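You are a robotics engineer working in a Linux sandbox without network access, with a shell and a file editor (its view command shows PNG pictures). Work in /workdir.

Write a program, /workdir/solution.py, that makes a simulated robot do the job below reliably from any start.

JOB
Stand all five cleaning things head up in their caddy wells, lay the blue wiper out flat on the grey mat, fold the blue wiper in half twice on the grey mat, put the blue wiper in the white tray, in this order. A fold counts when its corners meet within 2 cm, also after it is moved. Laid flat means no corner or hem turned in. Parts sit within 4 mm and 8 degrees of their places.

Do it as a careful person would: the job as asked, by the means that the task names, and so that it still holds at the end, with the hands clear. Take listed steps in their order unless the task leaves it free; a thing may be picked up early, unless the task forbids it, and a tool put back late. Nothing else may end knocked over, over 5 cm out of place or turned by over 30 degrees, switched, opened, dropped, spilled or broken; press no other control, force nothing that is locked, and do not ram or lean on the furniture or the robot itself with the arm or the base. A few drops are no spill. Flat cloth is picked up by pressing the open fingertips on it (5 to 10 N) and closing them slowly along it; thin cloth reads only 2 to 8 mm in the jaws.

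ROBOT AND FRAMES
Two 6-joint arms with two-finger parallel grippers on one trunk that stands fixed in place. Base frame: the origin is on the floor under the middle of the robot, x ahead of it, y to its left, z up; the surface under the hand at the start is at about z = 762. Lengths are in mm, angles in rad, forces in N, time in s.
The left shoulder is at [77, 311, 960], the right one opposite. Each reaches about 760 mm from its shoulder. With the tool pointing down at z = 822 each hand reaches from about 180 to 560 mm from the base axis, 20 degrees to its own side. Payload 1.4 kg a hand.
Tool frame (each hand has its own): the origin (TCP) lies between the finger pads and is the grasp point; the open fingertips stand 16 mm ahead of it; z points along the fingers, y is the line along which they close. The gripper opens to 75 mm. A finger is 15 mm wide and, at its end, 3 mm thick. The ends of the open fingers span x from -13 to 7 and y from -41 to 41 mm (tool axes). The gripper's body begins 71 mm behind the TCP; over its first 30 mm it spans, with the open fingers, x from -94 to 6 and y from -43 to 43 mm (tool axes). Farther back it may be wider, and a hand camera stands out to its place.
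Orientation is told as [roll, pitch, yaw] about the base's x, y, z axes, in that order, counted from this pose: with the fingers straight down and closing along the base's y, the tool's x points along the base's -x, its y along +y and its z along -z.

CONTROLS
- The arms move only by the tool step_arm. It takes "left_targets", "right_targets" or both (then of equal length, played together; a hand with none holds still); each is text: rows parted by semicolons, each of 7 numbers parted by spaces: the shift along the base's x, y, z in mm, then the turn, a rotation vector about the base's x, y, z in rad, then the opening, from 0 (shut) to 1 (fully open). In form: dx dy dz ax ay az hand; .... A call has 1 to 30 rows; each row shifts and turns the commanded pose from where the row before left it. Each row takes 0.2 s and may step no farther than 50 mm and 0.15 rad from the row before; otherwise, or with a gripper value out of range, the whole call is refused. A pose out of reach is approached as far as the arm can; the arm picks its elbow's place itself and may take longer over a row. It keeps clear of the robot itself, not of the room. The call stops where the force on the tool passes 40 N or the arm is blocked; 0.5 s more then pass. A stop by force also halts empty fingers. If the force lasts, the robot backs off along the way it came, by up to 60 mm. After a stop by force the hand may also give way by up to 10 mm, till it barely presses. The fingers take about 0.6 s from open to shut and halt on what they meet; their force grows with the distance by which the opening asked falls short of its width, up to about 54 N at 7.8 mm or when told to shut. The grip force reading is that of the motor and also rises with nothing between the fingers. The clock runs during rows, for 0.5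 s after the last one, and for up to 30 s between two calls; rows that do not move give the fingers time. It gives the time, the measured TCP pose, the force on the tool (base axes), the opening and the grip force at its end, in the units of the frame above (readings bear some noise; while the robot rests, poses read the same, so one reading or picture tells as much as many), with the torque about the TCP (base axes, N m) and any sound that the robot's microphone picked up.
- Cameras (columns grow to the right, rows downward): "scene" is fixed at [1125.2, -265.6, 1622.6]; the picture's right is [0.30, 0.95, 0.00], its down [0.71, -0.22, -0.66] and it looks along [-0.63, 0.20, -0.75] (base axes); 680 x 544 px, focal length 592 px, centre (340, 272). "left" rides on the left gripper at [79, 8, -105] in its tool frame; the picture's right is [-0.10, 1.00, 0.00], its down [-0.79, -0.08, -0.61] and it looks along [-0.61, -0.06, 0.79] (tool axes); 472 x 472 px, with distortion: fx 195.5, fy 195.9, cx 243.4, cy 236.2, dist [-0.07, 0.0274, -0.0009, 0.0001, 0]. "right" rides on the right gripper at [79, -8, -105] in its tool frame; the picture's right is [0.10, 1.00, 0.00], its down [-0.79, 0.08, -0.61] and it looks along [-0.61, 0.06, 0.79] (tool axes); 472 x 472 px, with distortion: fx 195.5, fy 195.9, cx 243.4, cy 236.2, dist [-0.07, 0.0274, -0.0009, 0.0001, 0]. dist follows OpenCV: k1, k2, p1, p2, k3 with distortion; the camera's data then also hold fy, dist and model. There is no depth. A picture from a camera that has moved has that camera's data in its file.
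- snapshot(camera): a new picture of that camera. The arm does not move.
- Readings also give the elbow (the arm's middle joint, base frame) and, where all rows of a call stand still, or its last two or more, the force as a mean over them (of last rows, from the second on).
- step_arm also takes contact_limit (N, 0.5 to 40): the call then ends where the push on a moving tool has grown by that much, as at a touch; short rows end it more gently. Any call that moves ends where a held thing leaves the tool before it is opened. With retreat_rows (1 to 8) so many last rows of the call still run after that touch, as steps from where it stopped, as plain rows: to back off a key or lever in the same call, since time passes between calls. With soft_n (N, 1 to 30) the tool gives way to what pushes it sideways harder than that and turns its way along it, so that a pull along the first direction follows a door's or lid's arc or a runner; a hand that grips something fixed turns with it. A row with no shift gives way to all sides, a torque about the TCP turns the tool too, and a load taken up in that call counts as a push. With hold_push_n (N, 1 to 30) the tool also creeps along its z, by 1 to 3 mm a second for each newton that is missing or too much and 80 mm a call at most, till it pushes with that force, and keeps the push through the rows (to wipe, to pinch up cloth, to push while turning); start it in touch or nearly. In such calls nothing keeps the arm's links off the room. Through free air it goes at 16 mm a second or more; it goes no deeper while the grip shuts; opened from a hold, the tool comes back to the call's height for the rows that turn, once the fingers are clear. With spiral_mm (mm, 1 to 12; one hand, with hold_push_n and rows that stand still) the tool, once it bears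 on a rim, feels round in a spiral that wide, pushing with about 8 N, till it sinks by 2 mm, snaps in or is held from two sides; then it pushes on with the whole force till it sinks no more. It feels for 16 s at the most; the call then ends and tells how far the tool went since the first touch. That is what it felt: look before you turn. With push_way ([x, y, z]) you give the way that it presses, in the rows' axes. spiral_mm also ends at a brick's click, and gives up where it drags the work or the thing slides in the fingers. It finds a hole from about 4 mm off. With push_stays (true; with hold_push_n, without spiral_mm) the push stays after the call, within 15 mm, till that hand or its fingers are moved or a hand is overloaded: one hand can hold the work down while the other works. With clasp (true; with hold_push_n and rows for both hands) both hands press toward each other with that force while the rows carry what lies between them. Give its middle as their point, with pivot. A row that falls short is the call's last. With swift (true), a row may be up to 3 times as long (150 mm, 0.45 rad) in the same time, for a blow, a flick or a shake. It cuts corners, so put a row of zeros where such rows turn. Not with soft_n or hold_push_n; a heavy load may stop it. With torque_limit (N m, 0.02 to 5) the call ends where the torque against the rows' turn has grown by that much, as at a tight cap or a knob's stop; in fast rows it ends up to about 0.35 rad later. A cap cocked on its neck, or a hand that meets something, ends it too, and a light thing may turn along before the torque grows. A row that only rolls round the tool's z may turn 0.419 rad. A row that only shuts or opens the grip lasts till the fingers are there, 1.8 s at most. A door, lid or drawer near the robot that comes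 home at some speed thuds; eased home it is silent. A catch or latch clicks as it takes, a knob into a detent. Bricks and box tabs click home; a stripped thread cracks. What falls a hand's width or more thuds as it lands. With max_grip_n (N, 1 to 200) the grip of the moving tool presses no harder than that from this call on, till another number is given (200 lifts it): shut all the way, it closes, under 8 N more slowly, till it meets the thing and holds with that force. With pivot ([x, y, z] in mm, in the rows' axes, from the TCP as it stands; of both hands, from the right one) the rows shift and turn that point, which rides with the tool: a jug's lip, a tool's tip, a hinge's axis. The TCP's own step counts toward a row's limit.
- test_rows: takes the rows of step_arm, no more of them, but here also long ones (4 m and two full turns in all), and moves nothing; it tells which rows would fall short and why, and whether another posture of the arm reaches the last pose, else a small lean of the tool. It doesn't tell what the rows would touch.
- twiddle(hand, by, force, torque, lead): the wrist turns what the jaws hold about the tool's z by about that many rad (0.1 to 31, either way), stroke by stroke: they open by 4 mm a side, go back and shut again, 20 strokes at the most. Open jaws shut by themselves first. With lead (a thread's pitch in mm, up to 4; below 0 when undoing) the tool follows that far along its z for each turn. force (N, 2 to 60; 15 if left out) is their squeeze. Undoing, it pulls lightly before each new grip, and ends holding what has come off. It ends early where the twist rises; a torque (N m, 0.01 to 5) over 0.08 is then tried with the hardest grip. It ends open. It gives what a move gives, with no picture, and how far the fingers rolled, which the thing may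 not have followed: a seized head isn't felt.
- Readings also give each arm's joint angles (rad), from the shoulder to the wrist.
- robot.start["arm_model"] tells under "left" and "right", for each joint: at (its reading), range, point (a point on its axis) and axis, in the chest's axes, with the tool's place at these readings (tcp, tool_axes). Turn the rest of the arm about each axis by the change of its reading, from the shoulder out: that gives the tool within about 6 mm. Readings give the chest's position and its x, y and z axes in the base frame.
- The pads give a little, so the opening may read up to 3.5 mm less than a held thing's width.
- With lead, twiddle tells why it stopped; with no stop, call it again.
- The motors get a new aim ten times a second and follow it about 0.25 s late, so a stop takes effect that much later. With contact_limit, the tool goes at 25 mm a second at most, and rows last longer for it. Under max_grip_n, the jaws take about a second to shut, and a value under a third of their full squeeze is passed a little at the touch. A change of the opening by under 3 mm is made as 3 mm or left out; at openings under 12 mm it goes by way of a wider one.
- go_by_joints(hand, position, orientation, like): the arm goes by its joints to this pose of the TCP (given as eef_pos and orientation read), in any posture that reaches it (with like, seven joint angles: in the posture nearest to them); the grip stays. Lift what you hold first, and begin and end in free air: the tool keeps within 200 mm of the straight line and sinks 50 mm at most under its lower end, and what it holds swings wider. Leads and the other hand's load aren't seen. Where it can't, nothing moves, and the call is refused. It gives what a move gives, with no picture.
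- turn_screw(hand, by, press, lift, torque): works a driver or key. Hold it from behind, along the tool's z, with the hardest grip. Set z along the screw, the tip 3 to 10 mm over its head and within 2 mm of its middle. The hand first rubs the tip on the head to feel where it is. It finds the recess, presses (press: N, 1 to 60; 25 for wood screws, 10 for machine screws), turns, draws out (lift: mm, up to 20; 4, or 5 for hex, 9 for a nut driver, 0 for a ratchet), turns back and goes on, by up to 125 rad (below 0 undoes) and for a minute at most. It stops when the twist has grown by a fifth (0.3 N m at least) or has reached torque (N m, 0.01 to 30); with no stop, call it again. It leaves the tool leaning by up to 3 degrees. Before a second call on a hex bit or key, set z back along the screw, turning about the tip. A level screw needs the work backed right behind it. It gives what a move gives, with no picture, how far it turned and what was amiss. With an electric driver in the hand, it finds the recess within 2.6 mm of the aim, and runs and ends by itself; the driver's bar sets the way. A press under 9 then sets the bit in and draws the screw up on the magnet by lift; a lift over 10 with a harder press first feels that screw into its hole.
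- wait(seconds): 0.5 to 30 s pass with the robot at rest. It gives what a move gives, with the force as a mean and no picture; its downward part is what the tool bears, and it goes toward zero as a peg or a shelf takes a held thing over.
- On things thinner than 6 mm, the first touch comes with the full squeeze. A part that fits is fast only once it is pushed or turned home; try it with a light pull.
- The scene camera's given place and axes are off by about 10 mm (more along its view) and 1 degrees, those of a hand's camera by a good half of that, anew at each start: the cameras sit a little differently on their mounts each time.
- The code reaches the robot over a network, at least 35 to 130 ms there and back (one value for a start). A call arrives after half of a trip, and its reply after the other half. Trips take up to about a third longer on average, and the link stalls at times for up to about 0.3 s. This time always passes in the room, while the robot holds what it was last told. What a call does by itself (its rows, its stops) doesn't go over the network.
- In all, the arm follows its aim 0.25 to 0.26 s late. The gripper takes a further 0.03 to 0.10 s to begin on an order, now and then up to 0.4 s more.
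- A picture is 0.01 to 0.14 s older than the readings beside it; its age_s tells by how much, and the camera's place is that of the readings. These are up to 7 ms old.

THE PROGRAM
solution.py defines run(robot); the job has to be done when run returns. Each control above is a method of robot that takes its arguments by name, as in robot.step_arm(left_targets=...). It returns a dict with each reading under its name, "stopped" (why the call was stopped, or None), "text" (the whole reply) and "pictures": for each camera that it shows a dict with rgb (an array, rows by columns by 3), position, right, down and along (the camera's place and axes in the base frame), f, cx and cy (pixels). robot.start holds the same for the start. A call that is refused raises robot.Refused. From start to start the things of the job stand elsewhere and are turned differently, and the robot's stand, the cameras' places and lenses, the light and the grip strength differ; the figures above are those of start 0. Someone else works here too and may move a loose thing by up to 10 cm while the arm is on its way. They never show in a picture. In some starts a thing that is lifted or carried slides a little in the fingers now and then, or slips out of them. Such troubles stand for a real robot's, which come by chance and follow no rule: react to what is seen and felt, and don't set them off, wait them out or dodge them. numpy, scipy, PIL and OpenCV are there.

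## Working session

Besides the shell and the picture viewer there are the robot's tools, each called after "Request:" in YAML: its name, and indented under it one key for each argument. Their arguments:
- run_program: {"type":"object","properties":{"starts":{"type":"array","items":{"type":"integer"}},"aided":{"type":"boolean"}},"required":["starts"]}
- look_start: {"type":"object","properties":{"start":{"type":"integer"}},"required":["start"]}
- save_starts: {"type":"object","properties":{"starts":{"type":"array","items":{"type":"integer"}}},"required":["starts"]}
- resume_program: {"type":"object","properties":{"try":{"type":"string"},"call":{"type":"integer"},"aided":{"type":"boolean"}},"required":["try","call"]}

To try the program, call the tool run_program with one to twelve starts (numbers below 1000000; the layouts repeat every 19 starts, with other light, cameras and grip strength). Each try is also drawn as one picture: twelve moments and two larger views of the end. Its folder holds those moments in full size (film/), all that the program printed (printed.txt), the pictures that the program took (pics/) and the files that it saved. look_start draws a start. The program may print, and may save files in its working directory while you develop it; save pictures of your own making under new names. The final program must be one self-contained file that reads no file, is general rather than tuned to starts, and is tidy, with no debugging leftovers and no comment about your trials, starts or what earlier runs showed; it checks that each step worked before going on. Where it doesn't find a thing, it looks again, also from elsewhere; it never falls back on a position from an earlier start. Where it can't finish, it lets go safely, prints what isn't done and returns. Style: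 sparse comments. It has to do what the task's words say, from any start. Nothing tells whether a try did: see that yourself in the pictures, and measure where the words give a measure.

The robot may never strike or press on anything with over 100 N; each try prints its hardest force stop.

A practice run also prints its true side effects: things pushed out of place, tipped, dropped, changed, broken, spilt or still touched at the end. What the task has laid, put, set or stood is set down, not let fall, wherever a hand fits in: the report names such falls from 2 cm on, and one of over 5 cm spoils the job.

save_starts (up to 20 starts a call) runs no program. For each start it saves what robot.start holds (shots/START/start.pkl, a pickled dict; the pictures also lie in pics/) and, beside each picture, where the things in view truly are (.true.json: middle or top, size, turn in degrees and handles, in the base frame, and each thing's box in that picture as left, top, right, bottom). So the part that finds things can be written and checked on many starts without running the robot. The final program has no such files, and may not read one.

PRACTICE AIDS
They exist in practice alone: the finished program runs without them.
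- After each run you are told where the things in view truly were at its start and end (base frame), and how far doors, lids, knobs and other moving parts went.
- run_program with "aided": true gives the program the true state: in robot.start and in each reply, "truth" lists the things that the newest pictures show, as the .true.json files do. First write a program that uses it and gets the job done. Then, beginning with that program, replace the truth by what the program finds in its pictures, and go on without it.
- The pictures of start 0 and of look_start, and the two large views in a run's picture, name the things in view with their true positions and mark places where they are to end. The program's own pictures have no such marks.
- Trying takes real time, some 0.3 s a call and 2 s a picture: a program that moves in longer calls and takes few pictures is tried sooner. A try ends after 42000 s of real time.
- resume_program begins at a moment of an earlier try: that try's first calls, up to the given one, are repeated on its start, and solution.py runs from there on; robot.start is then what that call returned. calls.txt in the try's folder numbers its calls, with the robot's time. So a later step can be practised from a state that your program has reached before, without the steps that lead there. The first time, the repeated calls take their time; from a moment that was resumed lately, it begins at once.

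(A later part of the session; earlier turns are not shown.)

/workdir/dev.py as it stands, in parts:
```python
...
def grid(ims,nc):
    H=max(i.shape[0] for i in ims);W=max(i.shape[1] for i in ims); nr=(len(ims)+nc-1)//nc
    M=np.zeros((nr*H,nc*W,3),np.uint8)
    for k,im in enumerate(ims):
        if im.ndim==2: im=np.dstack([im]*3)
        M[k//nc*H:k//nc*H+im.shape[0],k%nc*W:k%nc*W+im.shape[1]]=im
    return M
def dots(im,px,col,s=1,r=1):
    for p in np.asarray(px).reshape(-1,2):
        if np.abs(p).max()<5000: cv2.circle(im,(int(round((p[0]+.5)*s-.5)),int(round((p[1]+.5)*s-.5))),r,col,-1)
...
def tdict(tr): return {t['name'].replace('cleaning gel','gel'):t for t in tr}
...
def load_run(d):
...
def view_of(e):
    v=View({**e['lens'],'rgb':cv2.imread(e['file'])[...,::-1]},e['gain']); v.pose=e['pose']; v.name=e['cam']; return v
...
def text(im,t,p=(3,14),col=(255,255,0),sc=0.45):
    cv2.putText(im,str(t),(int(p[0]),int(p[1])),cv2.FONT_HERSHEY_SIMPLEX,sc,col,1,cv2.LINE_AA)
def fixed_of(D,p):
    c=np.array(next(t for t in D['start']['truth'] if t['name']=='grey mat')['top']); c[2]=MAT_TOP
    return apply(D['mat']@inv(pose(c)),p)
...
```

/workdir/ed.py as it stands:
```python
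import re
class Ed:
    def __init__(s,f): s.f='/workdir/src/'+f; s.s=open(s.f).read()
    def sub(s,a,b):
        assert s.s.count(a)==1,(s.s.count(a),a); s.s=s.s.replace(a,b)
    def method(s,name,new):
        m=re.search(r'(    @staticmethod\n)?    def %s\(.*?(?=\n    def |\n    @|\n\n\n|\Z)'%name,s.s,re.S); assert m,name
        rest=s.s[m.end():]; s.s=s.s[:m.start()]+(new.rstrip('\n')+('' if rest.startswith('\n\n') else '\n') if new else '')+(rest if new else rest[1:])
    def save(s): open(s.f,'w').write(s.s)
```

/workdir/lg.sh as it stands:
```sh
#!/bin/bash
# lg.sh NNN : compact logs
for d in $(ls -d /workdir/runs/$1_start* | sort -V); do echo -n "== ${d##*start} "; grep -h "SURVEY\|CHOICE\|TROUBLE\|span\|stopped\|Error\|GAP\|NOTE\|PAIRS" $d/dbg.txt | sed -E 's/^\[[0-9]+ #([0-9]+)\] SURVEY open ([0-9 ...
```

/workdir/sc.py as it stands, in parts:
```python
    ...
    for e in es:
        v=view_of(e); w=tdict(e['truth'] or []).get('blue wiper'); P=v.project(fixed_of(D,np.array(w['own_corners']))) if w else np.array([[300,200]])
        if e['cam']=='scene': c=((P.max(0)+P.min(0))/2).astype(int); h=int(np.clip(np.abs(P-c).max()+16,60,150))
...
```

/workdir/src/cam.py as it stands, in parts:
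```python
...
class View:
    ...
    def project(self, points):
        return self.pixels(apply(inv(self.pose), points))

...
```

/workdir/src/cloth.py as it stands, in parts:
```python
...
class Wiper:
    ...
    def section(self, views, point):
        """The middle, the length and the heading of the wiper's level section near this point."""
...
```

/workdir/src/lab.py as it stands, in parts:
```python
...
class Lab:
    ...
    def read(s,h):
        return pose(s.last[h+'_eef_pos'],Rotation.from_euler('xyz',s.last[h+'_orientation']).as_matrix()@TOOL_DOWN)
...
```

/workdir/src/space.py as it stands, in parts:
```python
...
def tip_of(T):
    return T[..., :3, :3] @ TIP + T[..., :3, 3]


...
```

Request:
run_program:
  starts: [1,3,4,5,7,8,9,12,13,14,16,17]
  aided: true

```text
start 1: the program ran to its end; ended at 110 s after 67 calls; force stops 0; side effects: none; picture: runs/057_start1/film.png
truly, at the start (base frame, mm): cleaning caddy middle [528.0, 207.0, 779.0], turned 106.0 degrees; alcohol dispenser middle [410.0, 150.0, 806.0], turned -85.0 degrees; swab tube middle [412.0, 240.0, 803.0], turned -127.0 degrees; flux pen middle [236.0, 288.0, 767.0], turned 164.0 degrees; board brush middle [334.0, 226.0, 776.0], turned 0.0 degrees; cleaning gel bottle middle [347.0, 129.0, 804.0], turned -113.0 degrees; blue wiper middle [314.0, -441.0, 784.0], its own corners [[269.0, -379.0, 762.0], [291.0, -492.0, 772.0], [319.0, -508.0, 761.0], [362.0, -343.0, 761.0]], 23% lying open; grey mat top [455.0, -100.0, 762.0], turned -90.0 degrees; wiper tray top [635.0, -425.0, 764.0], turned -83.0 degrees; white tray middle [635.0, -425.0, 772.0], turned -83.0 degrees
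truly, at the end (base frame, mm): cleaning caddy middle [528.0, 207.0, 779.0], turned 106.0 degrees; alcohol dispenser middle [410.0, 150.0, 806.0], turned -85.0 degrees; swab tube middle [412.0, 240.0, 803.0], turned -127.0 degrees; flux pen middle [236.0, 288.0, 767.0], turned 164.0 degrees; board brush middle [334.0, 226.0, 776.0], turned 0.0 degrees; cleaning gel bottle middle [347.0, 129.0, 804.0], turned -113.0 degrees; blue wiper middle [314.0, -441.0, 784.0], its own corners [[269.0, -379.0, 762.0], [291.0, -492.0, 772.0], [319.0, -508.0, 761.0], [362.0, -343.0, 761.0]], 23% lying open; grey mat top [455.0, -100.0, 762.0], turned -90.0 degrees; wiper tray top [635.0, -425.0, 764.0], turned -83.0 degrees; white tray middle [635.0, -425.0, 772.0], turned -83.0 degrees
EXCEPTION

start 3: the program ran to its end; ended at 346 s after 207 calls; force stops 0; side effects: none; picture: runs/057_start3/film.png
truly, at the start (base frame, mm): cleaning caddy middle [514.0, 508.0, 778.0], turned 103.0 degrees; alcohol dispenser middle [524.0, 282.0, 806.0], turned -141.0 degrees; swab tube middle [414.0, 513.0, 803.0], turned -1.0 degrees; flux pen middle [347.0, 408.0, 767.0], turned 15.0 degrees; board brush middle [293.0, 379.0, 776.0], turned 3.0 degrees; cleaning gel bottle middle [409.0, 344.0, 804.0], turned 85.0 degrees; blue wiper middle [289.0, -260.0, 779.0], its own corners [[230.0, -208.0, 761.0], [260.0, -343.0, 761.0], [331.0, -325.0, 774.0], [337.0, -153.0, 761.0]], 27% lying open; grey mat top [405.0, 50.0, 762.0], turned -90.0 degrees; wiper tray top [628.0, -277.0, 764.0], turned -88.0 degrees
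truly, at the end (base frame, mm): cleaning caddy middle [514.0, 508.0, 778.0], turned 103.0 degrees; alcohol dispenser middle [524.0, 282.0, 806.0], turned -141.0 degrees; swab tube middle [414.0, 513.0, 803.0], turned -1.0 degrees; flux pen middle [347.0, 408.0, 767.0], turned 15.0 degrees; board brush middle [293.0, 379.0, 776.0], turned 3.0 degrees; cleaning gel bottle middle [409.0, 344.0, 804.0], turned 85.0 degrees; blue wiper middle [589.0, -223.0, 775.0], its own corners [[513.0, -158.0, 791.0], [496.0, -154.0, 788.0], [685.0, -345.0, 772.0], [685.0, -341.0, 766.0]], 30% lying open; grey mat top [405.0, 50.0, 762.0], turned -90.0 degrees; wiper tray top [628.0, -277.0, 764.0], turned -88.0 degrees

start 4: the program ran to its end; ended at 377 s after 224 calls; force stops 0; side effects: none; picture: runs/057_start4/film.png
truly, at the start (base frame, mm): cleaning caddy middle [582.0, 373.0, 778.0], turned -88.0 degrees; alcohol dispenser middle [486.0, 301.0, 806.0], turned -71.0 degrees; swab tube middle [470.0, 513.0, 803.0], turned -132.0 degrees; flux pen middle [312.0, 366.0, 767.0], turned -5.0 degrees; board brush middle [386.0, 376.0, 776.0], turned 0.0 degrees; cleaning gel bottle middle [720.0, 378.0, 804.0], turned -149.0 degrees; blue wiper middle [402.0, -250.0, 780.0], its own corners [[353.0, -205.0, 762.0], [352.0, -314.0, 782.0], [437.0, -320.0, 772.0], [475.0, -178.0, 761.0]], 25% lying open; grey mat top [505.0, 50.0, 762.0], turned -90.0 degrees; wiper tray top [668.0, -266.0, 764.0], turned -86.0 degrees
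truly, at the end (base frame, mm): cleaning caddy middle [582.0, 373.0, 778.0], turned -88.0 degrees; alcohol dispenser middle [486.0, 301.0, 806.0], turned -71.0 degrees; swab tube middle [470.0, 513.0, 803.0], turned -132.0 degrees; flux pen middle [312.0, 366.0, 767.0], turned -5.0 degrees; board brush middle [386.0, 376.0, 776.0], turned 0.0 degrees; cleaning gel bottle middle [720.0, 378.0, 804.0], turned -149.0 degrees; blue wiper middle [658.0, -281.0, 773.0], its own corners [[727.0, -341.0, 776.0], [725.0, -346.0, 773.0], [733.0, -330.0, 766.0], [740.0, -313.0, 766.0]], 22% lying open; grey mat top [505.0, 50.0, 762.0], turned -90.0 degrees; wiper tray top [668.0, -267.0, 764.0], turned -86.0 degrees

start 5: the program ran to its end; ended at 417 s after 265 calls; force stops 0; side effects: none; picture: runs/057_start5/film.png
truly, at the start (base frame, mm): cleaning caddy middle [617.0, 363.0, 778.0], turned 118.0 degrees; alcohol dispenser middle [532.0, 200.0, 808.0], turned 84.0 degrees; swab tube middle [348.0, 455.0, 803.0], turned -98.0 degrees; flux pen middle [433.0, 408.0, 767.0], turned 12.0 degrees; board brush middle [386.0, 326.0, 776.0], turned 0.0 degrees; cleaning gel bottle middle [488.0, 325.0, 804.0], turned 19.0 degrees; blue wiper middle [406.0, -305.0, 781.0], its own corners [[349.0, -243.0, 763.0], [373.0, -376.0, 776.0], [420.0, -378.0, 782.0], [451.0, -212.0, 761.0]], 26% lying open; grey mat top [505.0, 0.0, 762.0], turned -90.0 degrees; wiper tray top [650.0, -325.0, 764.0], turned -90.0 degrees
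truly, at the end (base frame, mm): cleaning caddy middle [617.0, 363.0, 778.0], turned 118.0 degrees; alcohol dispenser middle [532.0, 200.0, 808.0], turned 84.0 degrees; swab tube middle [348.0, 455.0, 803.0], turned -98.0 degrees; flux pen middle [433.0, 408.0, 767.0], turned 12.0 degrees; board brush middle [386.0, 326.0, 776.0], turned 0.0 degrees; cleaning gel bottle middle [488.0, 325.0, 804.0], turned 19.0 degrees; blue wiper middle [639.0, -330.0, 769.0], its own corners [[698.0, -389.0, 777.0], [699.0, -401.0, 782.0], [712.0, -394.0, 775.0], [701.0, -396.0, 766.0]], 25% lying open; grey mat top [505.0, 0.0, 762.0], turned -90.0 degrees; wiper tray top [650.0, -325.0, 764.0], turned -90.0 degrees

start 7: the program ran to its end; ended at 345 s after 201 calls; force stops 0; side effects: none; picture: runs/057_start7/film.png
truly, at the start (base frame, mm): cleaning caddy middle [527.0, 471.0, 778.0], turned -147.0 degrees; alcohol dispenser middle [405.0, 338.0, 806.0], turned -57.0 degrees; swab tube middle [371.0, 465.0, 803.0], turned -90.0 degrees; flux pen middle [244.0, 432.0, 777.0], turned 0.0 degrees; board brush middle [288.0, 425.0, 776.0], turned -3.0 degrees; cleaning gel bottle middle [229.0, 342.0, 804.0], turned -93.0 degrees; blue wiper middle [313.0, -239.0, 779.0], its own corners [[264.0, -199.0, 761.0], [279.0, -318.0, 770.0], [318.0, -296.0, 789.0], [380.0, -165.0, 761.0]], 27% lying open; grey mat top [405.0, 100.0, 762.0], turned -90.0 degrees; wiper tray top [618.0, -209.0, 764.0], turned -77.0 degrees; white tray middle [618.0, -209.0, 772.0], turned -77.0 degrees
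truly, at the end (base frame, mm): cleaning caddy middle [527.0, 471.0, 778.0], turned -147.0 degrees; alcohol dispenser middle [405.0, 338.0, 806.0], turned -57.0 degrees; swab tube middle [371.0, 465.0, 803.0], turned -90.0 degrees; flux pen middle [244.0, 432.0, 777.0], turned 0.0 degrees; board brush middle [288.0, 425.0, 776.0], turned -3.0 degrees; cleaning gel bottle middle [229.0, 342.0, 804.0], turned -93.0 degrees; blue wiper middle [620.0, -232.0, 769.0], its own corners [[699.0, -274.0, 779.0], [702.0, -281.0, 782.0], [703.0, -275.0, 775.0], [702.0, -272.0, 765.0]], 25% lying open; grey mat top [405.0, 100.0, 762.0], turned -90.0 degrees; wiper tray top [618.0, -209.0, 764.0], turned -77.0 degrees

start 8: the program ran to its end; ended at 366 s after 215 calls; force stops 0; side effects: none; picture: runs/057_start8/film.png
truly, at the start (base frame, mm): cleaning caddy middle [611.0, 398.0, 778.0], turned -58.0 degrees; alcohol dispenser middle [416.0, 303.0, 806.0], turned -81.0 degrees; swab tube middle [417.0, 563.0, 803.0], turned -175.0 degrees; flux pen middle [265.0, 374.0, 767.0], turned 3.0 degrees; board brush middle [339.0, 380.0, 776.0], turned 4.0 degrees; cleaning gel bottle middle [345.0, 492.0, 804.0], turned 33.0 degrees; blue wiper middle [346.0, -326.0, 778.0], its own corners [[289.0, -260.0, 761.0], [323.0, -385.0, 763.0], [345.0, -394.0, 788.0], [391.0, -211.0, 761.0]], 28% lying open; grey mat top [455.0, 50.0, 762.0], turned -90.0 degrees; wiper tray top [631.0, -288.0, 764.0], turned -89.0 degrees
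truly, at the end (base frame, mm): cleaning caddy middle [611.0, 398.0, 778.0], turned -58.0 degrees; alcohol dispenser middle [416.0, 303.0, 806.0], turned -81.0 degrees; swab tube middle [417.0, 563.0, 803.0], turned -175.0 degrees; flux pen middle [265.0, 374.0, 767.0], turned 3.0 degrees; board brush middle [339.0, 380.0, 776.0], turned 4.0 degrees; cleaning gel bottle middle [345.0, 492.0, 804.0], turned 33.0 degrees; blue wiper middle [625.0, -281.0, 776.0], its own corners [[700.0, -342.0, 766.0], [681.0, -299.0, 789.0], [681.0, -313.0, 787.0], [686.0, -335.0, 778.0]], 19% lying open; grey mat top [455.0, 50.0, 762.0], turned -90.0 degrees; wiper tray top [631.0, -289.0, 764.0], turned -89.0 degrees

start 9: the program ran to its end; ended at 392 s after 229 calls; force stops 0; side effects: none; picture: runs/057_start9/film.png
truly, at the start (base frame, mm): cleaning caddy middle [579.0, 476.0, 778.0], turned 77.0 degrees; alcohol dispenser middle [437.0, 350.0, 806.0], turned -117.0 degrees; swab tube middle [455.0, 484.0, 803.0], turned -92.0 degrees; flux pen middle [294.0, 432.0, 777.0], turned 0.0 degrees; board brush middle [336.0, 426.0, 776.0], turned 0.0 degrees; cleaning gel bottle middle [435.0, 537.0, 804.0], turned -179.0 degrees; blue wiper middle [342.0, -263.0, 778.0], its own corners [[303.0, -215.0, 766.0], [286.0, -331.0, 761.0], [356.0, -329.0, 803.0], [406.0, -142.0, 761.0]], 32% lying open; grey mat top [455.0, 100.0, 762.0], turned -90.0 degrees; wiper tray top [611.0, -238.0, 764.0], turned -89.0 degrees
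truly, at the end (base frame, mm): cleaning caddy middle [579.0, 476.0, 778.0], turned 77.0 degrees; alcohol dispenser middle [437.0, 350.0, 806.0], turned -117.0 degrees; swab tube middle [455.0, 484.0, 803.0], turned -92.0 degrees; flux pen middle [294.0, 432.0, 777.0], turned 0.0 degrees; board brush middle [336.0, 426.0, 776.0], turned 0.0 degrees; cleaning gel bottle middle [435.0, 537.0, 804.0], turned -179.0 degrees; blue wiper middle [403.0, -19.0, 781.0], its own corners [[399.0, -8.0, 763.0], [469.0, -61.0, 765.0], [389.0, 46.0, 763.0], [417.0, -22.0, 799.0]], 16% lying open; grey mat top [455.0, 100.0, 762.0], turned -90.0 degrees; wiper tray top [611.0, -238.0, 764.0], turned -89.0 degrees
EXCEPTION

start 12: the program ran to its end; ended at 378 s after 224 calls; force stops 0; side effects: none; picture: runs/057_start12/film.png
truly, at the start (base frame, mm): cleaning caddy middle [523.0, 305.0, 778.0], turned 11.0 degrees; alcohol dispenser middle [367.0, 309.0, 806.0], turned -94.0 degrees; swab tube middle [335.0, 511.0, 803.0], turned 27.0 degrees; flux pen middle [207.0, 398.0, 767.0], turned 1.0 degrees; board brush middle [283.0, 380.0, 776.0], turned 1.0 degrees; cleaning gel bottle middle [512.0, 434.0, 804.0], turned -21.0 degrees; blue wiper middle [291.0, -291.0, 780.0], its own corners [[228.0, -257.0, 761.0], [277.0, -384.0, 767.0], [318.0, -355.0, 779.0], [305.0, -166.0, 761.0]], 27% lying open; grey mat top [405.0, 50.0, 762.0], turned -90.0 degrees; wiper tray top [582.0, -269.0, 764.0], turned -82.0 degrees; white tray middle [582.0, -269.0, 772.0], turned -82.0 degrees
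truly, at the end (base frame, mm): cleaning caddy middle [523.0, 305.0, 778.0], turned 11.0 degrees; alcohol dispenser middle [367.0, 309.0, 806.0], turned -94.0 degrees; swab tube middle [335.0, 511.0, 803.0], turned 27.0 degrees; flux pen middle [207.0, 398.0, 767.0], turned 1.0 degrees; board brush middle [283.0, 380.0, 776.0], turned 1.0 degrees; cleaning gel bottle middle [512.0, 434.0, 804.0], turned -21.0 degrees; blue wiper middle [580.0, -275.0, 773.0], its own corners [[665.0, -347.0, 771.0], [672.0, -358.0, 783.0], [659.0, -351.0, 792.0], [560.0, -130.0, 763.0]], 32% lying open; grey mat top [405.0, 50.0, 762.0], turned -90.0 degrees; wiper tray top [581.0, -273.0, 764.0], turned -83.0 degrees; white tray middle [581.0, -273.0, 772.0], turned -83.0 degrees

start 13: the program ran to its end; ended at 414 s after 231 calls; force stops 0; side effects: none; picture: runs/057_start13/film.png
truly, at the start (base frame, mm): cleaning caddy middle [658.0, 316.0, 778.0], turned -65.0 degrees; alcohol dispenser middle [515.0, 245.0, 806.0], turned -79.0 degrees; swab tube middle [537.0, 345.0, 803.0], turned 89.0 degrees; flux pen middle [469.0, 361.0, 767.0], turned -5.0 degrees; board brush middle [381.0, 330.0, 776.0], turned -2.0 degrees; cleaning gel bottle middle [382.0, 481.0, 804.0], turned 139.0 degrees; blue wiper middle [385.0, -301.0, 778.0], its own corners [[336.0, -234.0, 761.0], [346.0, -344.0, 770.0], [442.0, -408.0, 760.0], [436.0, -193.0, 763.0]], 35% lying open; grey mat top [505.0, 0.0, 762.0], turned -90.0 degrees; wiper tray top [698.0, -326.0, 764.0], turned -97.0 degrees
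truly, at the end (base frame, mm): cleaning caddy middle [658.0, 316.0, 778.0], turned -65.0 degrees; alcohol dispenser middle [515.0, 245.0, 806.0], turned -79.0 degrees; swab tube middle [537.0, 345.0, 803.0], turned 89.0 degrees; flux pen middle [469.0, 361.0, 767.0], turned -5.0 degrees; board brush middle [381.0, 330.0, 776.0], turned -2.0 degrees; cleaning gel bottle middle [382.0, 481.0, 804.0], turned 139.0 degrees; blue wiper middle [445.0, -73.0, 778.0], its own corners [[470.0, -90.0, 763.0], [460.0, -210.0, 770.0], [459.0, -44.0, 763.0], [479.0, 26.0, 768.0]], 26% lying open; grey mat top [505.0, 0.0, 762.0], turned -90.0 degrees; wiper tray top [698.0, -326.0, 764.0], turned -97.0 degrees
EXCEPTION

start 14: the program ran to its end; ended at 372 s after 224 calls; force stops 1, the hardest at 42 N; side effects: none; picture: runs/057_start14/film.png
truly, at the start (base frame, mm): cleaning caddy middle [557.0, 334.0, 778.0], turned 179.0 degrees; alcohol dispenser middle [379.0, 301.0, 806.0], turned -99.0 degrees; swab tube middle [296.0, 476.0, 803.0], turned 164.0 degrees; flux pen middle [244.0, 369.0, 777.0], turned 177.0 degrees; board brush middle [286.0, 376.0, 776.0], turned 0.0 degrees; cleaning gel bottle middle [504.0, 455.0, 804.0], turned 35.0 degrees; blue wiper middle [306.0, -258.0, 781.0], its own corners [[251.0, -201.0, 763.0], [284.0, -330.0, 765.0], [308.0, -309.0, 803.0], [363.0, -161.0, 761.0]], 25% lying open; grey mat top [405.0, 50.0, 762.0], turned -90.0 degrees; wiper tray top [571.0, -282.0, 764.0], turned -89.0 degrees; white tray middle [571.0, -282.0, 772.0], turned -89.0 degrees
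truly, at the end (base frame, mm): cleaning caddy middle [557.0, 334.0, 778.0], turned 179.0 degrees; alcohol dispenser middle [379.0, 301.0, 806.0], turned -99.0 degrees; swab tube middle [296.0, 476.0, 803.0], turned 164.0 degrees; flux pen middle [244.0, 369.0, 777.0], turned 177.0 degrees; board brush middle [286.0, 376.0, 776.0], turned 0.0 degrees; cleaning gel bottle middle [504.0, 455.0, 804.0], turned 35.0 degrees; blue wiper middle [534.0, -239.0, 778.0], its own corners [[622.0, -312.0, 773.0], [616.0, -331.0, 770.0], [618.0, -317.0, 765.0], [530.0, -98.0, 763.0]], 32% lying open; grey mat top [405.0, 50.0, 762.0], turned -90.0 degrees; wiper tray top [570.0, -282.0, 764.0], turned -89.0 degrees; white tray middle [570.0, -282.0, 772.0], turned -89.0 degrees

start 16: the program ran to its end; ended at 410 s after 243 calls; force stops 0; side effects: none; picture: runs/057_start16/film.png
truly, at the start (base frame, mm): cleaning caddy middle [650.0, 264.0, 778.0], turned -40.0 degrees; alcohol dispenser middle [470.0, 150.0, 806.0], turned -97.0 degrees; swab tube middle [450.0, 335.0, 803.0], turned 86.0 degrees; flux pen middle [345.0, 228.0, 777.0], turned 0.0 degrees; board brush middle [386.0, 226.0, 776.0], turned 0.0 degrees; cleaning gel bottle middle [448.0, 217.0, 804.0], turned 139.0 degrees; blue wiper middle [395.0, -436.0, 780.0], its own corners [[340.0, -368.0, 761.0], [327.0, -489.0, 783.0], [388.0, -508.0, 766.0], [476.0, -382.0, 761.0]], 28% lying open; grey mat top [505.0, -100.0, 762.0], turned -90.0 degrees; wiper tray top [650.0, -425.0, 764.0], turned -90.0 degrees
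truly, at the end (base frame, mm): cleaning caddy middle [650.0, 264.0, 778.0], turned -40.0 degrees; alcohol dispenser middle [470.0, 150.0, 806.0], turned -97.0 degrees; swab tube middle [450.0, 335.0, 803.0], turned 86.0 degrees; flux pen middle [345.0, 228.0, 777.0], turned 0.0 degrees; board brush middle [386.0, 226.0, 776.0], turned 0.0 degrees; cleaning gel bottle middle [448.0, 217.0, 804.0], turned 139.0 degrees; blue wiper middle [653.0, -407.0, 776.0], its own corners [[724.0, -479.0, 773.0], [715.0, -489.0, 779.0], [711.0, -480.0, 778.0], [644.0, -353.0, 767.0]], 23% lying open; grey mat top [505.0, -100.0, 762.0], turned -90.0 degrees; wiper tray top [650.0, -425.0, 764.0], turned -90.0 degrees; white tray middle [650.0, -425.0, 772.0], turned -90.0 degrees

start 17: the program ran to its end; ended at 433 s after 263 calls; force stops 0; side effects: none; picture: runs/057_start17/film.png
truly, at the start (base frame, mm): cleaning caddy middle [456.0, 339.0, 778.0], turned 88.0 degrees; alcohol dispenser middle [394.0, 190.0, 806.0], turned -91.0 degrees; swab tube middle [284.0, 405.0, 803.0], turned 19.0 degrees; flux pen middle [245.0, 265.0, 777.0], turned 1.0 degrees; board brush middle [286.0, 276.0, 776.0], turned 0.0 degrees; cleaning gel bottle middle [368.0, 381.0, 804.0], turned -36.0 degrees; blue wiper middle [293.0, -407.0, 778.0], its own corners [[226.0, -347.0, 761.0], [225.0, -482.0, 761.0], [288.0, -470.0, 781.0], [393.0, -310.0, 761.0]], 30% lying open; grey mat top [405.0, -50.0, 762.0], turned -90.0 degrees; wiper tray top [588.0, -368.0, 764.0], turned -82.0 degrees; white tray middle [588.0, -368.0, 772.0], turned -82.0 degrees; white plastic bag middle [631.0, 561.0, 788.0]
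truly, at the end (base frame, mm): cleaning caddy middle [456.0, 339.0, 778.0], turned 88.0 degrees; alcohol dispenser middle [394.0, 190.0, 806.0], turned -91.0 degrees; swab tube middle [284.0, 405.0, 803.0], turned 19.0 degrees; flux pen middle [245.0, 265.0, 777.0], turned 1.0 degrees; board brush middle [286.0, 276.0, 776.0], turned 0.0 degrees; cleaning gel bottle middle [368.0, 381.0, 804.0], turned -36.0 degrees; blue wiper middle [375.0, -5.0, 764.0], its own corners [[440.0, 146.0, 767.0], [424.0, 127.0, 763.0], [449.0, -150.0, 763.0], [450.0, -147.0, 763.0]], 50% lying open; grey mat top [405.0, -50.0, 762.0], turned -90.0 degrees; wiper tray top [588.0, -368.0, 764.0], turned -82.0 degrees; white tray middle [588.0, -368.0, 772.0], turned -82.0 degrees; white plastic bag middle [631.0, 561.0, 788.0]
EXCEPTION
```

```bash
cd /workdir; cat > lg2.sh <<'EOF'
#!/bin/bash
./lg.sh $1 | sed -E 's/tip \[[^]]*\] miss ([0-9]+) \[\[[^s]*section[^c]*caught ([0-9.]+) \[\[[^a-z]*/c\2 /g; s/ (r|l) reach [^|]*//g; s/\. +/ /g' | cut -c1-${2:-900}
EOF
chmod +x lg2.sh; ./lg2.sh 057; tail -2 runs/057_start17/dbg.txt | cut -c1-200
```

```text
== 1 |#51 0.23 drag-0.2 [3] [3] TROUBLE the hands can't get at the blue wiper|#55 0.23 drag-0.2 [3] [2] TROUBLE the hands can't get at the blue wiper|#59 0.23 drag-0.2 [3] [1] TROUBLE the hands can't get at the blue wiper|#63 0.23 drag-0.2 [3] [3] TROUBLE the hands can't get at the blue wiper|#67 0.23 
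== 3 |#54 0.27 drag0.0 [3] [5] LEFT r2.2 c1.8 s308 |#100 0.59 hems [0.5, 5.7, 11.2] hem [2 1] [1 4] r1.8 l1.4 s220 |#130 0.99 flaws 10 4 [7 2 1 2] [6 4 1 1] true [8 5 3 4] r1.8 l1.8 s276 |#163 0.52 half [4 9] xy [4 9] sides [150 287 150 295] [7 2 4 3 4 6] r2.9 r tilt 1.10 [-1.5 -0.5 -0.9] |#183 0.26 quarter [15 18 18 33 31 11] xy [8 14 13 22 18 11] sides [163 142 142 146] [16 2 10 6 4 1] |#190 0.27 patted [13 17 13 28 24 11] xy [8 15 10 21 12 11] sides [162 144 141 145] [15 2 9 6 4 1] r2.9 |#207 0.3 tray [18 7] xy [17 4] 
== 4 |#54 0.25 drag0.0 [3] [27] r1.7 c1.7 s314 |#98 0.61 hems [0.2, 2.7, 5.9] hem [2 1] [2 3] r1.7 l1.7 s218 |#129 0.97 flaws 13 5 [12 1 6 4] [3 1 6 2] true [3 5 6 4] |#147 0.97 flaws 11 4 [11 0 6 2] [2 1 6 1] true [2 6 5 3] r1.7 l1.7 s277 |#179 0.51 half [5 4] xy [4 3] sides [150 289 158 293] [11 2 3 4 3 10] r2.0 r tilt 1.07 [0.2  0.8 -3.3] |#199 0.27 quarter [13 11 8 23 19 7] xy [13 9 3 22 16 6] sides [151 152 146 141] [6 4 2 13 7 1] |#206 0.26 patted [12 10 7 22 17 6] xy [12 10 4 22 17 6] sides [147 156 148 142] [9 4 2 13 8 1] r2.9 |#224 0.22 tray [6 16 32 19 37 18] xy [5 13 31 18 36 18] 
== 5 |#54 0.26 drag0.0 [3] [2] LEFT r2.1 c1.6 s297 |#100 0.65 hems [0.4, 6.0, 12.6] hem [2 1] [1 4] r1.6 l1.8 s218 |#132 0.97 flaws 15 4 [10 6 3 2] [5 6 1 1] true [5 7 8 2] |#150 0.97 flaws 18 5 [7 6 3 2] [3 6 1 1] true [4 7 8 2] hems [0.5, 0.9] hem [0 3] [2 1] r1.8 l1.8 s218 |#188 0.99 flaws 12 3 [3 3 3 2] [2 4 0 1] true [3 4 6 4] r1.8 l1.6 s278 |#221 0.5 half [6 5] xy [6 4] sides [158 288 152 297] [11 2 6 4 1 8] r2.4 r tilt 1.09 [-0.9  1 -1] |#241 0.27 quarter [17 13 18 14 12 6] xy [16 9 14 9 2 6] sides [148 144 142 144] [5 2 1 3 5 2] |#248 0.26 patted [15 7 12 13 10 6] xy [14 6 11 9 3 6] sides [145 144 143 144] [4 2 1 4 4 3] r3.4 |#265 0.25 tray [13 15 13 16 17 14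] xy [12 15 8 15 5 11] 
== 7 |#54 0.27 drag0.0 [3] [29] r1.8 c1.8 s290 |#98 0.53 hems [1.3, 6.4, 11.1] hem [2 1] [4 3] r1.8 l1.8 s221 |#126 0.98 flaws 6 4 [4 3 5 2] [3 1 3 3] true [3 6 3 2] r1.8 l1.8 s279 |#159 0.52 half [4 7] xy [4 6] sides [150 289 152 295] [5 2 5 2 3 5] r2.9 r tilt 1.10 [0.5 -0.8  1.2] |#177 0.26 quarter [14 9 12 16 16 6] xy [14 3 7 11 8 5] sides [145 157 143 142] [10 2 1 15 3 1] |#184 0.27 patted [14 4 9 13 11 6] xy [14 2 6 12 9 5] sides [147 160 140 142] [13 2 2 12 3 1] r2.2 |#201 0.25 tray [8 6 14 9 19 10] xy [8 4 4 6 9 3] 
== 8 |#54 0.28 drag0.0 [3] [3] r1.8 c2.3 s296 |#100 0.51 hems [1.8, 7.7, 10.5] hem [3 2] [4 2] r0.0 l1.6 r1.6 s219 |#139 0.98 flaws 10 5 [2 1 2 4] [2 3 4 3] true [5 3 12 7] r1.6 l1.8 s275 |#171 0.5 half [4 6] xy [4 6] sides [144 292 146 292] [3 2 2 3 2 5] r2.8 r tilt 1.10 [-1.6  0.4 -0.6] |#189 0.25 quarter [61 42 4 19 61 43] xy [51 35 3 17 54 38] sides [145 139 151 138] [9 2 1 3 6 1] |#196 0.25 patted [57 42 4 15 58 43] xy [55 40 2 15 57 42] sides [143 138 152 140] [9 2 1 2 6 2] r4.1 |#215 0.19 tray [52 41 20 14 38 24] xy [47 35 16 14 36 23] 
== 9 |#54 0.32 drag0.0 [3] [4] LEFT r2.0 c0.0 c2.0 s271 |#117 0.45 hems [2.3, 4.6] hem [3 2] [72 1] r1.6 l1.6 s279 |#153 0.4 drag0.0 [3] [121] r2.3 c2.0 there is no room to carry the blue wiper|#190 0.16 drag-0.2 [1] [14] r2.7 c25.4 there is no room to carry the blue wiper|#229 0.16 
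== 12 |#54 0.27 drag-0.4 [3] [5] r1.9 c2.1 s277 |#100 0.52 hems [0.7, 5.0, 6.2] hem [0 1] [1 1] r1.9 l1.9 s219 |#128 0.96 flaws 12 4 [9 2 4 1] [6 2 6 2] true [6 2 6 9] |#146 0.97 flaws 13 4 [9 2 4 0] [4 2 5 1] true [4 3 6 9] r1.7 l1.9 s276 |#179 0.51 half [3 10] xy [3 10] sides [140 290 150 293] [7 5 1 2 2 10] r2.3 r tilt 1.09 [1.5 -0.2 -2.2] |#199 0.27 quarter [34 30 3 11 32 27] xy [34 28 3 10 32 26] sides [149 156 146 148] [9 6 5 14 4 1] |#206 0.28 patted [34 30 4 10 32 27] xy [34 30 4 9 32 27] sides [150 159 145 147] [12 5 3 13 4 1] r3.1 |#224 0.32 tray [18 22 17] xy [13 7 15] 
== 13 |#54 0.35 drag0.0 [3] [15] r1.9 c2.2 s318 |#98 0.56 hems [3.0, 5.4, 7.7] drag-0.2 [1] [56] r2.5 c1.9 s250 |#141 0.35 hems [5.4, 9.0, 10.0] drag0.0 [3] [115] LEFT r2.5 c1.9 s217 TROUBLE there is no room to lay the blue wiper down|#185 0.26 drag0.0 [1] [4] r2.4 c2.1 s233 TROUBLE there is no room to lay the blue wiper down|#231 0.26 
== 14 |#54 0.25 drag0.0 [3] [4] r1.9 c0.0 c1.8 s333 |#117 0.63 hems [0.4, 2.5, 6.0] hem [2 1] [1 2] r2.2 l1.8 s220 stopped stopped in row 2 (left hand): the force on the tool passed its limit at 42 N (the readings are from after the stop); the commanded pose is now |#145 0.96 flaws 8 7 [4 4 7 1] [5 2 7 1] true [4 4 6 7] LEFT r1.8 l1.8 s274 |#179 0.49 half [7 23] xy [7 23] sides [144 294 148 299] [5 2 7 6 1 4] r3.5 r tilt 1.10 [-0.5  2.4 -3.5] |#199 0.26 quarter [16 9 17 24 29 16] xy [16 8 16 24 28 16] sides [150 158 145 145] [11 4 4 10 7 1] |#206 0.26 patted [15 10 17 24 28 15] xy [15 8 16 23 28 15] sides [149 162 144 145] [15 4 3 10 7 1] r1.9 |#224 0.32 tray [20 10 15] xy [20 6 14] 
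== 16 |#54 0.28 drag0.0 [3] [32] r1.6 c1.6 s303 |#98 0.57 hems [0.4, 6.0, 10.6] hem [0 1] [2 3] r1.9 l1.6 s220 |#128 0.96 flaws 18 7 [6 2 1 2] [5 3 2 1] true [3 5 7 10] hems [0.4, 1.2] hem [2 3] [1 1] r1.9 l2.2 s219 |#166 0.98 flaws 8 6 [2 4 2 4] [0 5 2 1] true [5 3 9 4] r1.9 l1.9 s275 |#198 0.51 half [8 2] xy [8 1] sides [145 290 144 290] [4 3 3 6 2 3] r2.2 r tilt 1.09 [-0.4  0.9 -2.1] |#217 0.26 quarter [22 9 9 18 18 14] xy [15 4 9 16 6 10] sides [146 144 145 144] [3 2 5 3 7 1] |#224 0.26 patted [18 4 9 17 10 9] xy [17 3 9 17 9 8] sides [145 146 145 144] [3 3 4 3 6 1] r3.4 |#243 0.23 tray [15 14 10] xy [13 13 10] 
== 17 |#54 0.3 drag0.0 [3] [7] r2.2 c1.8 s288 |#97 0.62 hems [0.6, 4.2, 6.1] hem [2 1] [2 1] r1.4 l1.8 s220 |#127 0.98 flaws 8 8 [7 1 12 3] [8 1 9 1] true [9 3 17 3] |#144 0.98 flaws 8 6 [7 1 13 3] [8 1 9 1] true [9 3 16 3] r1.8 l1.8 s277 |#177 0.69 turned 1 7 turned 2 1 |#184 0.69 hems [0.8, 8.6] hem [3 0] [2 4] r1.4 l1.4 s220 |#214 1.0 flaws 6 4 [5 2 2 4] [5 3 1 13] true [3 2 6 18] |#231 1.0 flaws 6 4 [5 2 3 3] [3 3 0 6] true [3 2 6 13] r1.8 l1.8 s273 |#263 0.5 half [25 3] xy [25 3] sides [152 293 150 299] [5 4 7 2 5 6] 
<run_path>.Trouble: the hands can't get at the blue wiper
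```

```bash
cd /workdir; rm -f v/a.png; cat > sf.py <<'EOF'
exec(open('dev.py').read())
# sf.py size 'run_start,...' 'tag:cam:k,...' : chosen pictures after the last ridge lay; negative k counts from the end
ims=[]; S=int(sys.argv[1]); spec=[s.split(':') for s in sys.argv[3].split(',')]
for run in sys.argv[2].split(','):
    D=load_run('runs/'+run.replace('_','_start')); cps=sorted(glob.glob('runs/'+run.replace('_','_start')+'/cp_*'+os.environ.get('CP','half')+'.pkl'))
    n0=int(os.path.basename(cps[-1])[3:7]) if cps else 0
    for tag,cam,k in spec:
        es=[e for e in D['log'] if e['cam'][0]==cam and e['tag']==tag and e['n']>=n0]
        if not -len(es)<=int(k)<len(es): ims.append(np.zeros((S,S,3),np.uint8)); continue
        e=es[int(k)]; v=view_of(e); w=tdict(e['truth'] or []).get('blue wiper')
        P=v.project(fixed_of(D,np.array(w['own_corners']))) if w else np.array([[300,200]])
        if cam=='s': c=(v.project(fixed_of(D,np.array(w['centre']))) if w else P[0]).astype(int); h=int(np.clip(np.abs(P-c).max()+14,48,150))
        else: c=v.project(tip_of(e['tools'][e['cam']])).astype(int)+[0,15]; h=int(os.environ.get('H',100))
        c=np.clip(c,h,[v.width-h,v.height-h]); im=cv2.resize(np.clip(v.image[c[1]-h:c[1]+h,c[0]-h:c[0]+h]*1.2,0,255).astype(np.uint8),(S,S),interpolation=cv2.INTER_CUBIC)
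        Q=(P-c+h)*S/2/h
        if cam!='s': im=np.ascontiguousarray(im[::-1,::-1]); Q=S-Q
        for j,q in enumerate(Q): dots(im,q,(255,0,0),r=1); text(im,j,np.clip(q+3,-99,999),(255,60,60),0.35)
        text(im,f"{run[4:]} #{e['n']} {tag}",sc=0.4); ims.append(im)
save('a',grid(ims,len(spec)))
EOF
python3 sf.py 215 057_3,057_4,057_8,057_12,057_16,057_5 "pressed:r:0,lifted:r:0,sc down:s:0,survey:s:1,examine:r:0,pressed:r:1,lifted:r:1,survey:s:-1"
```

```text
(no output)
```

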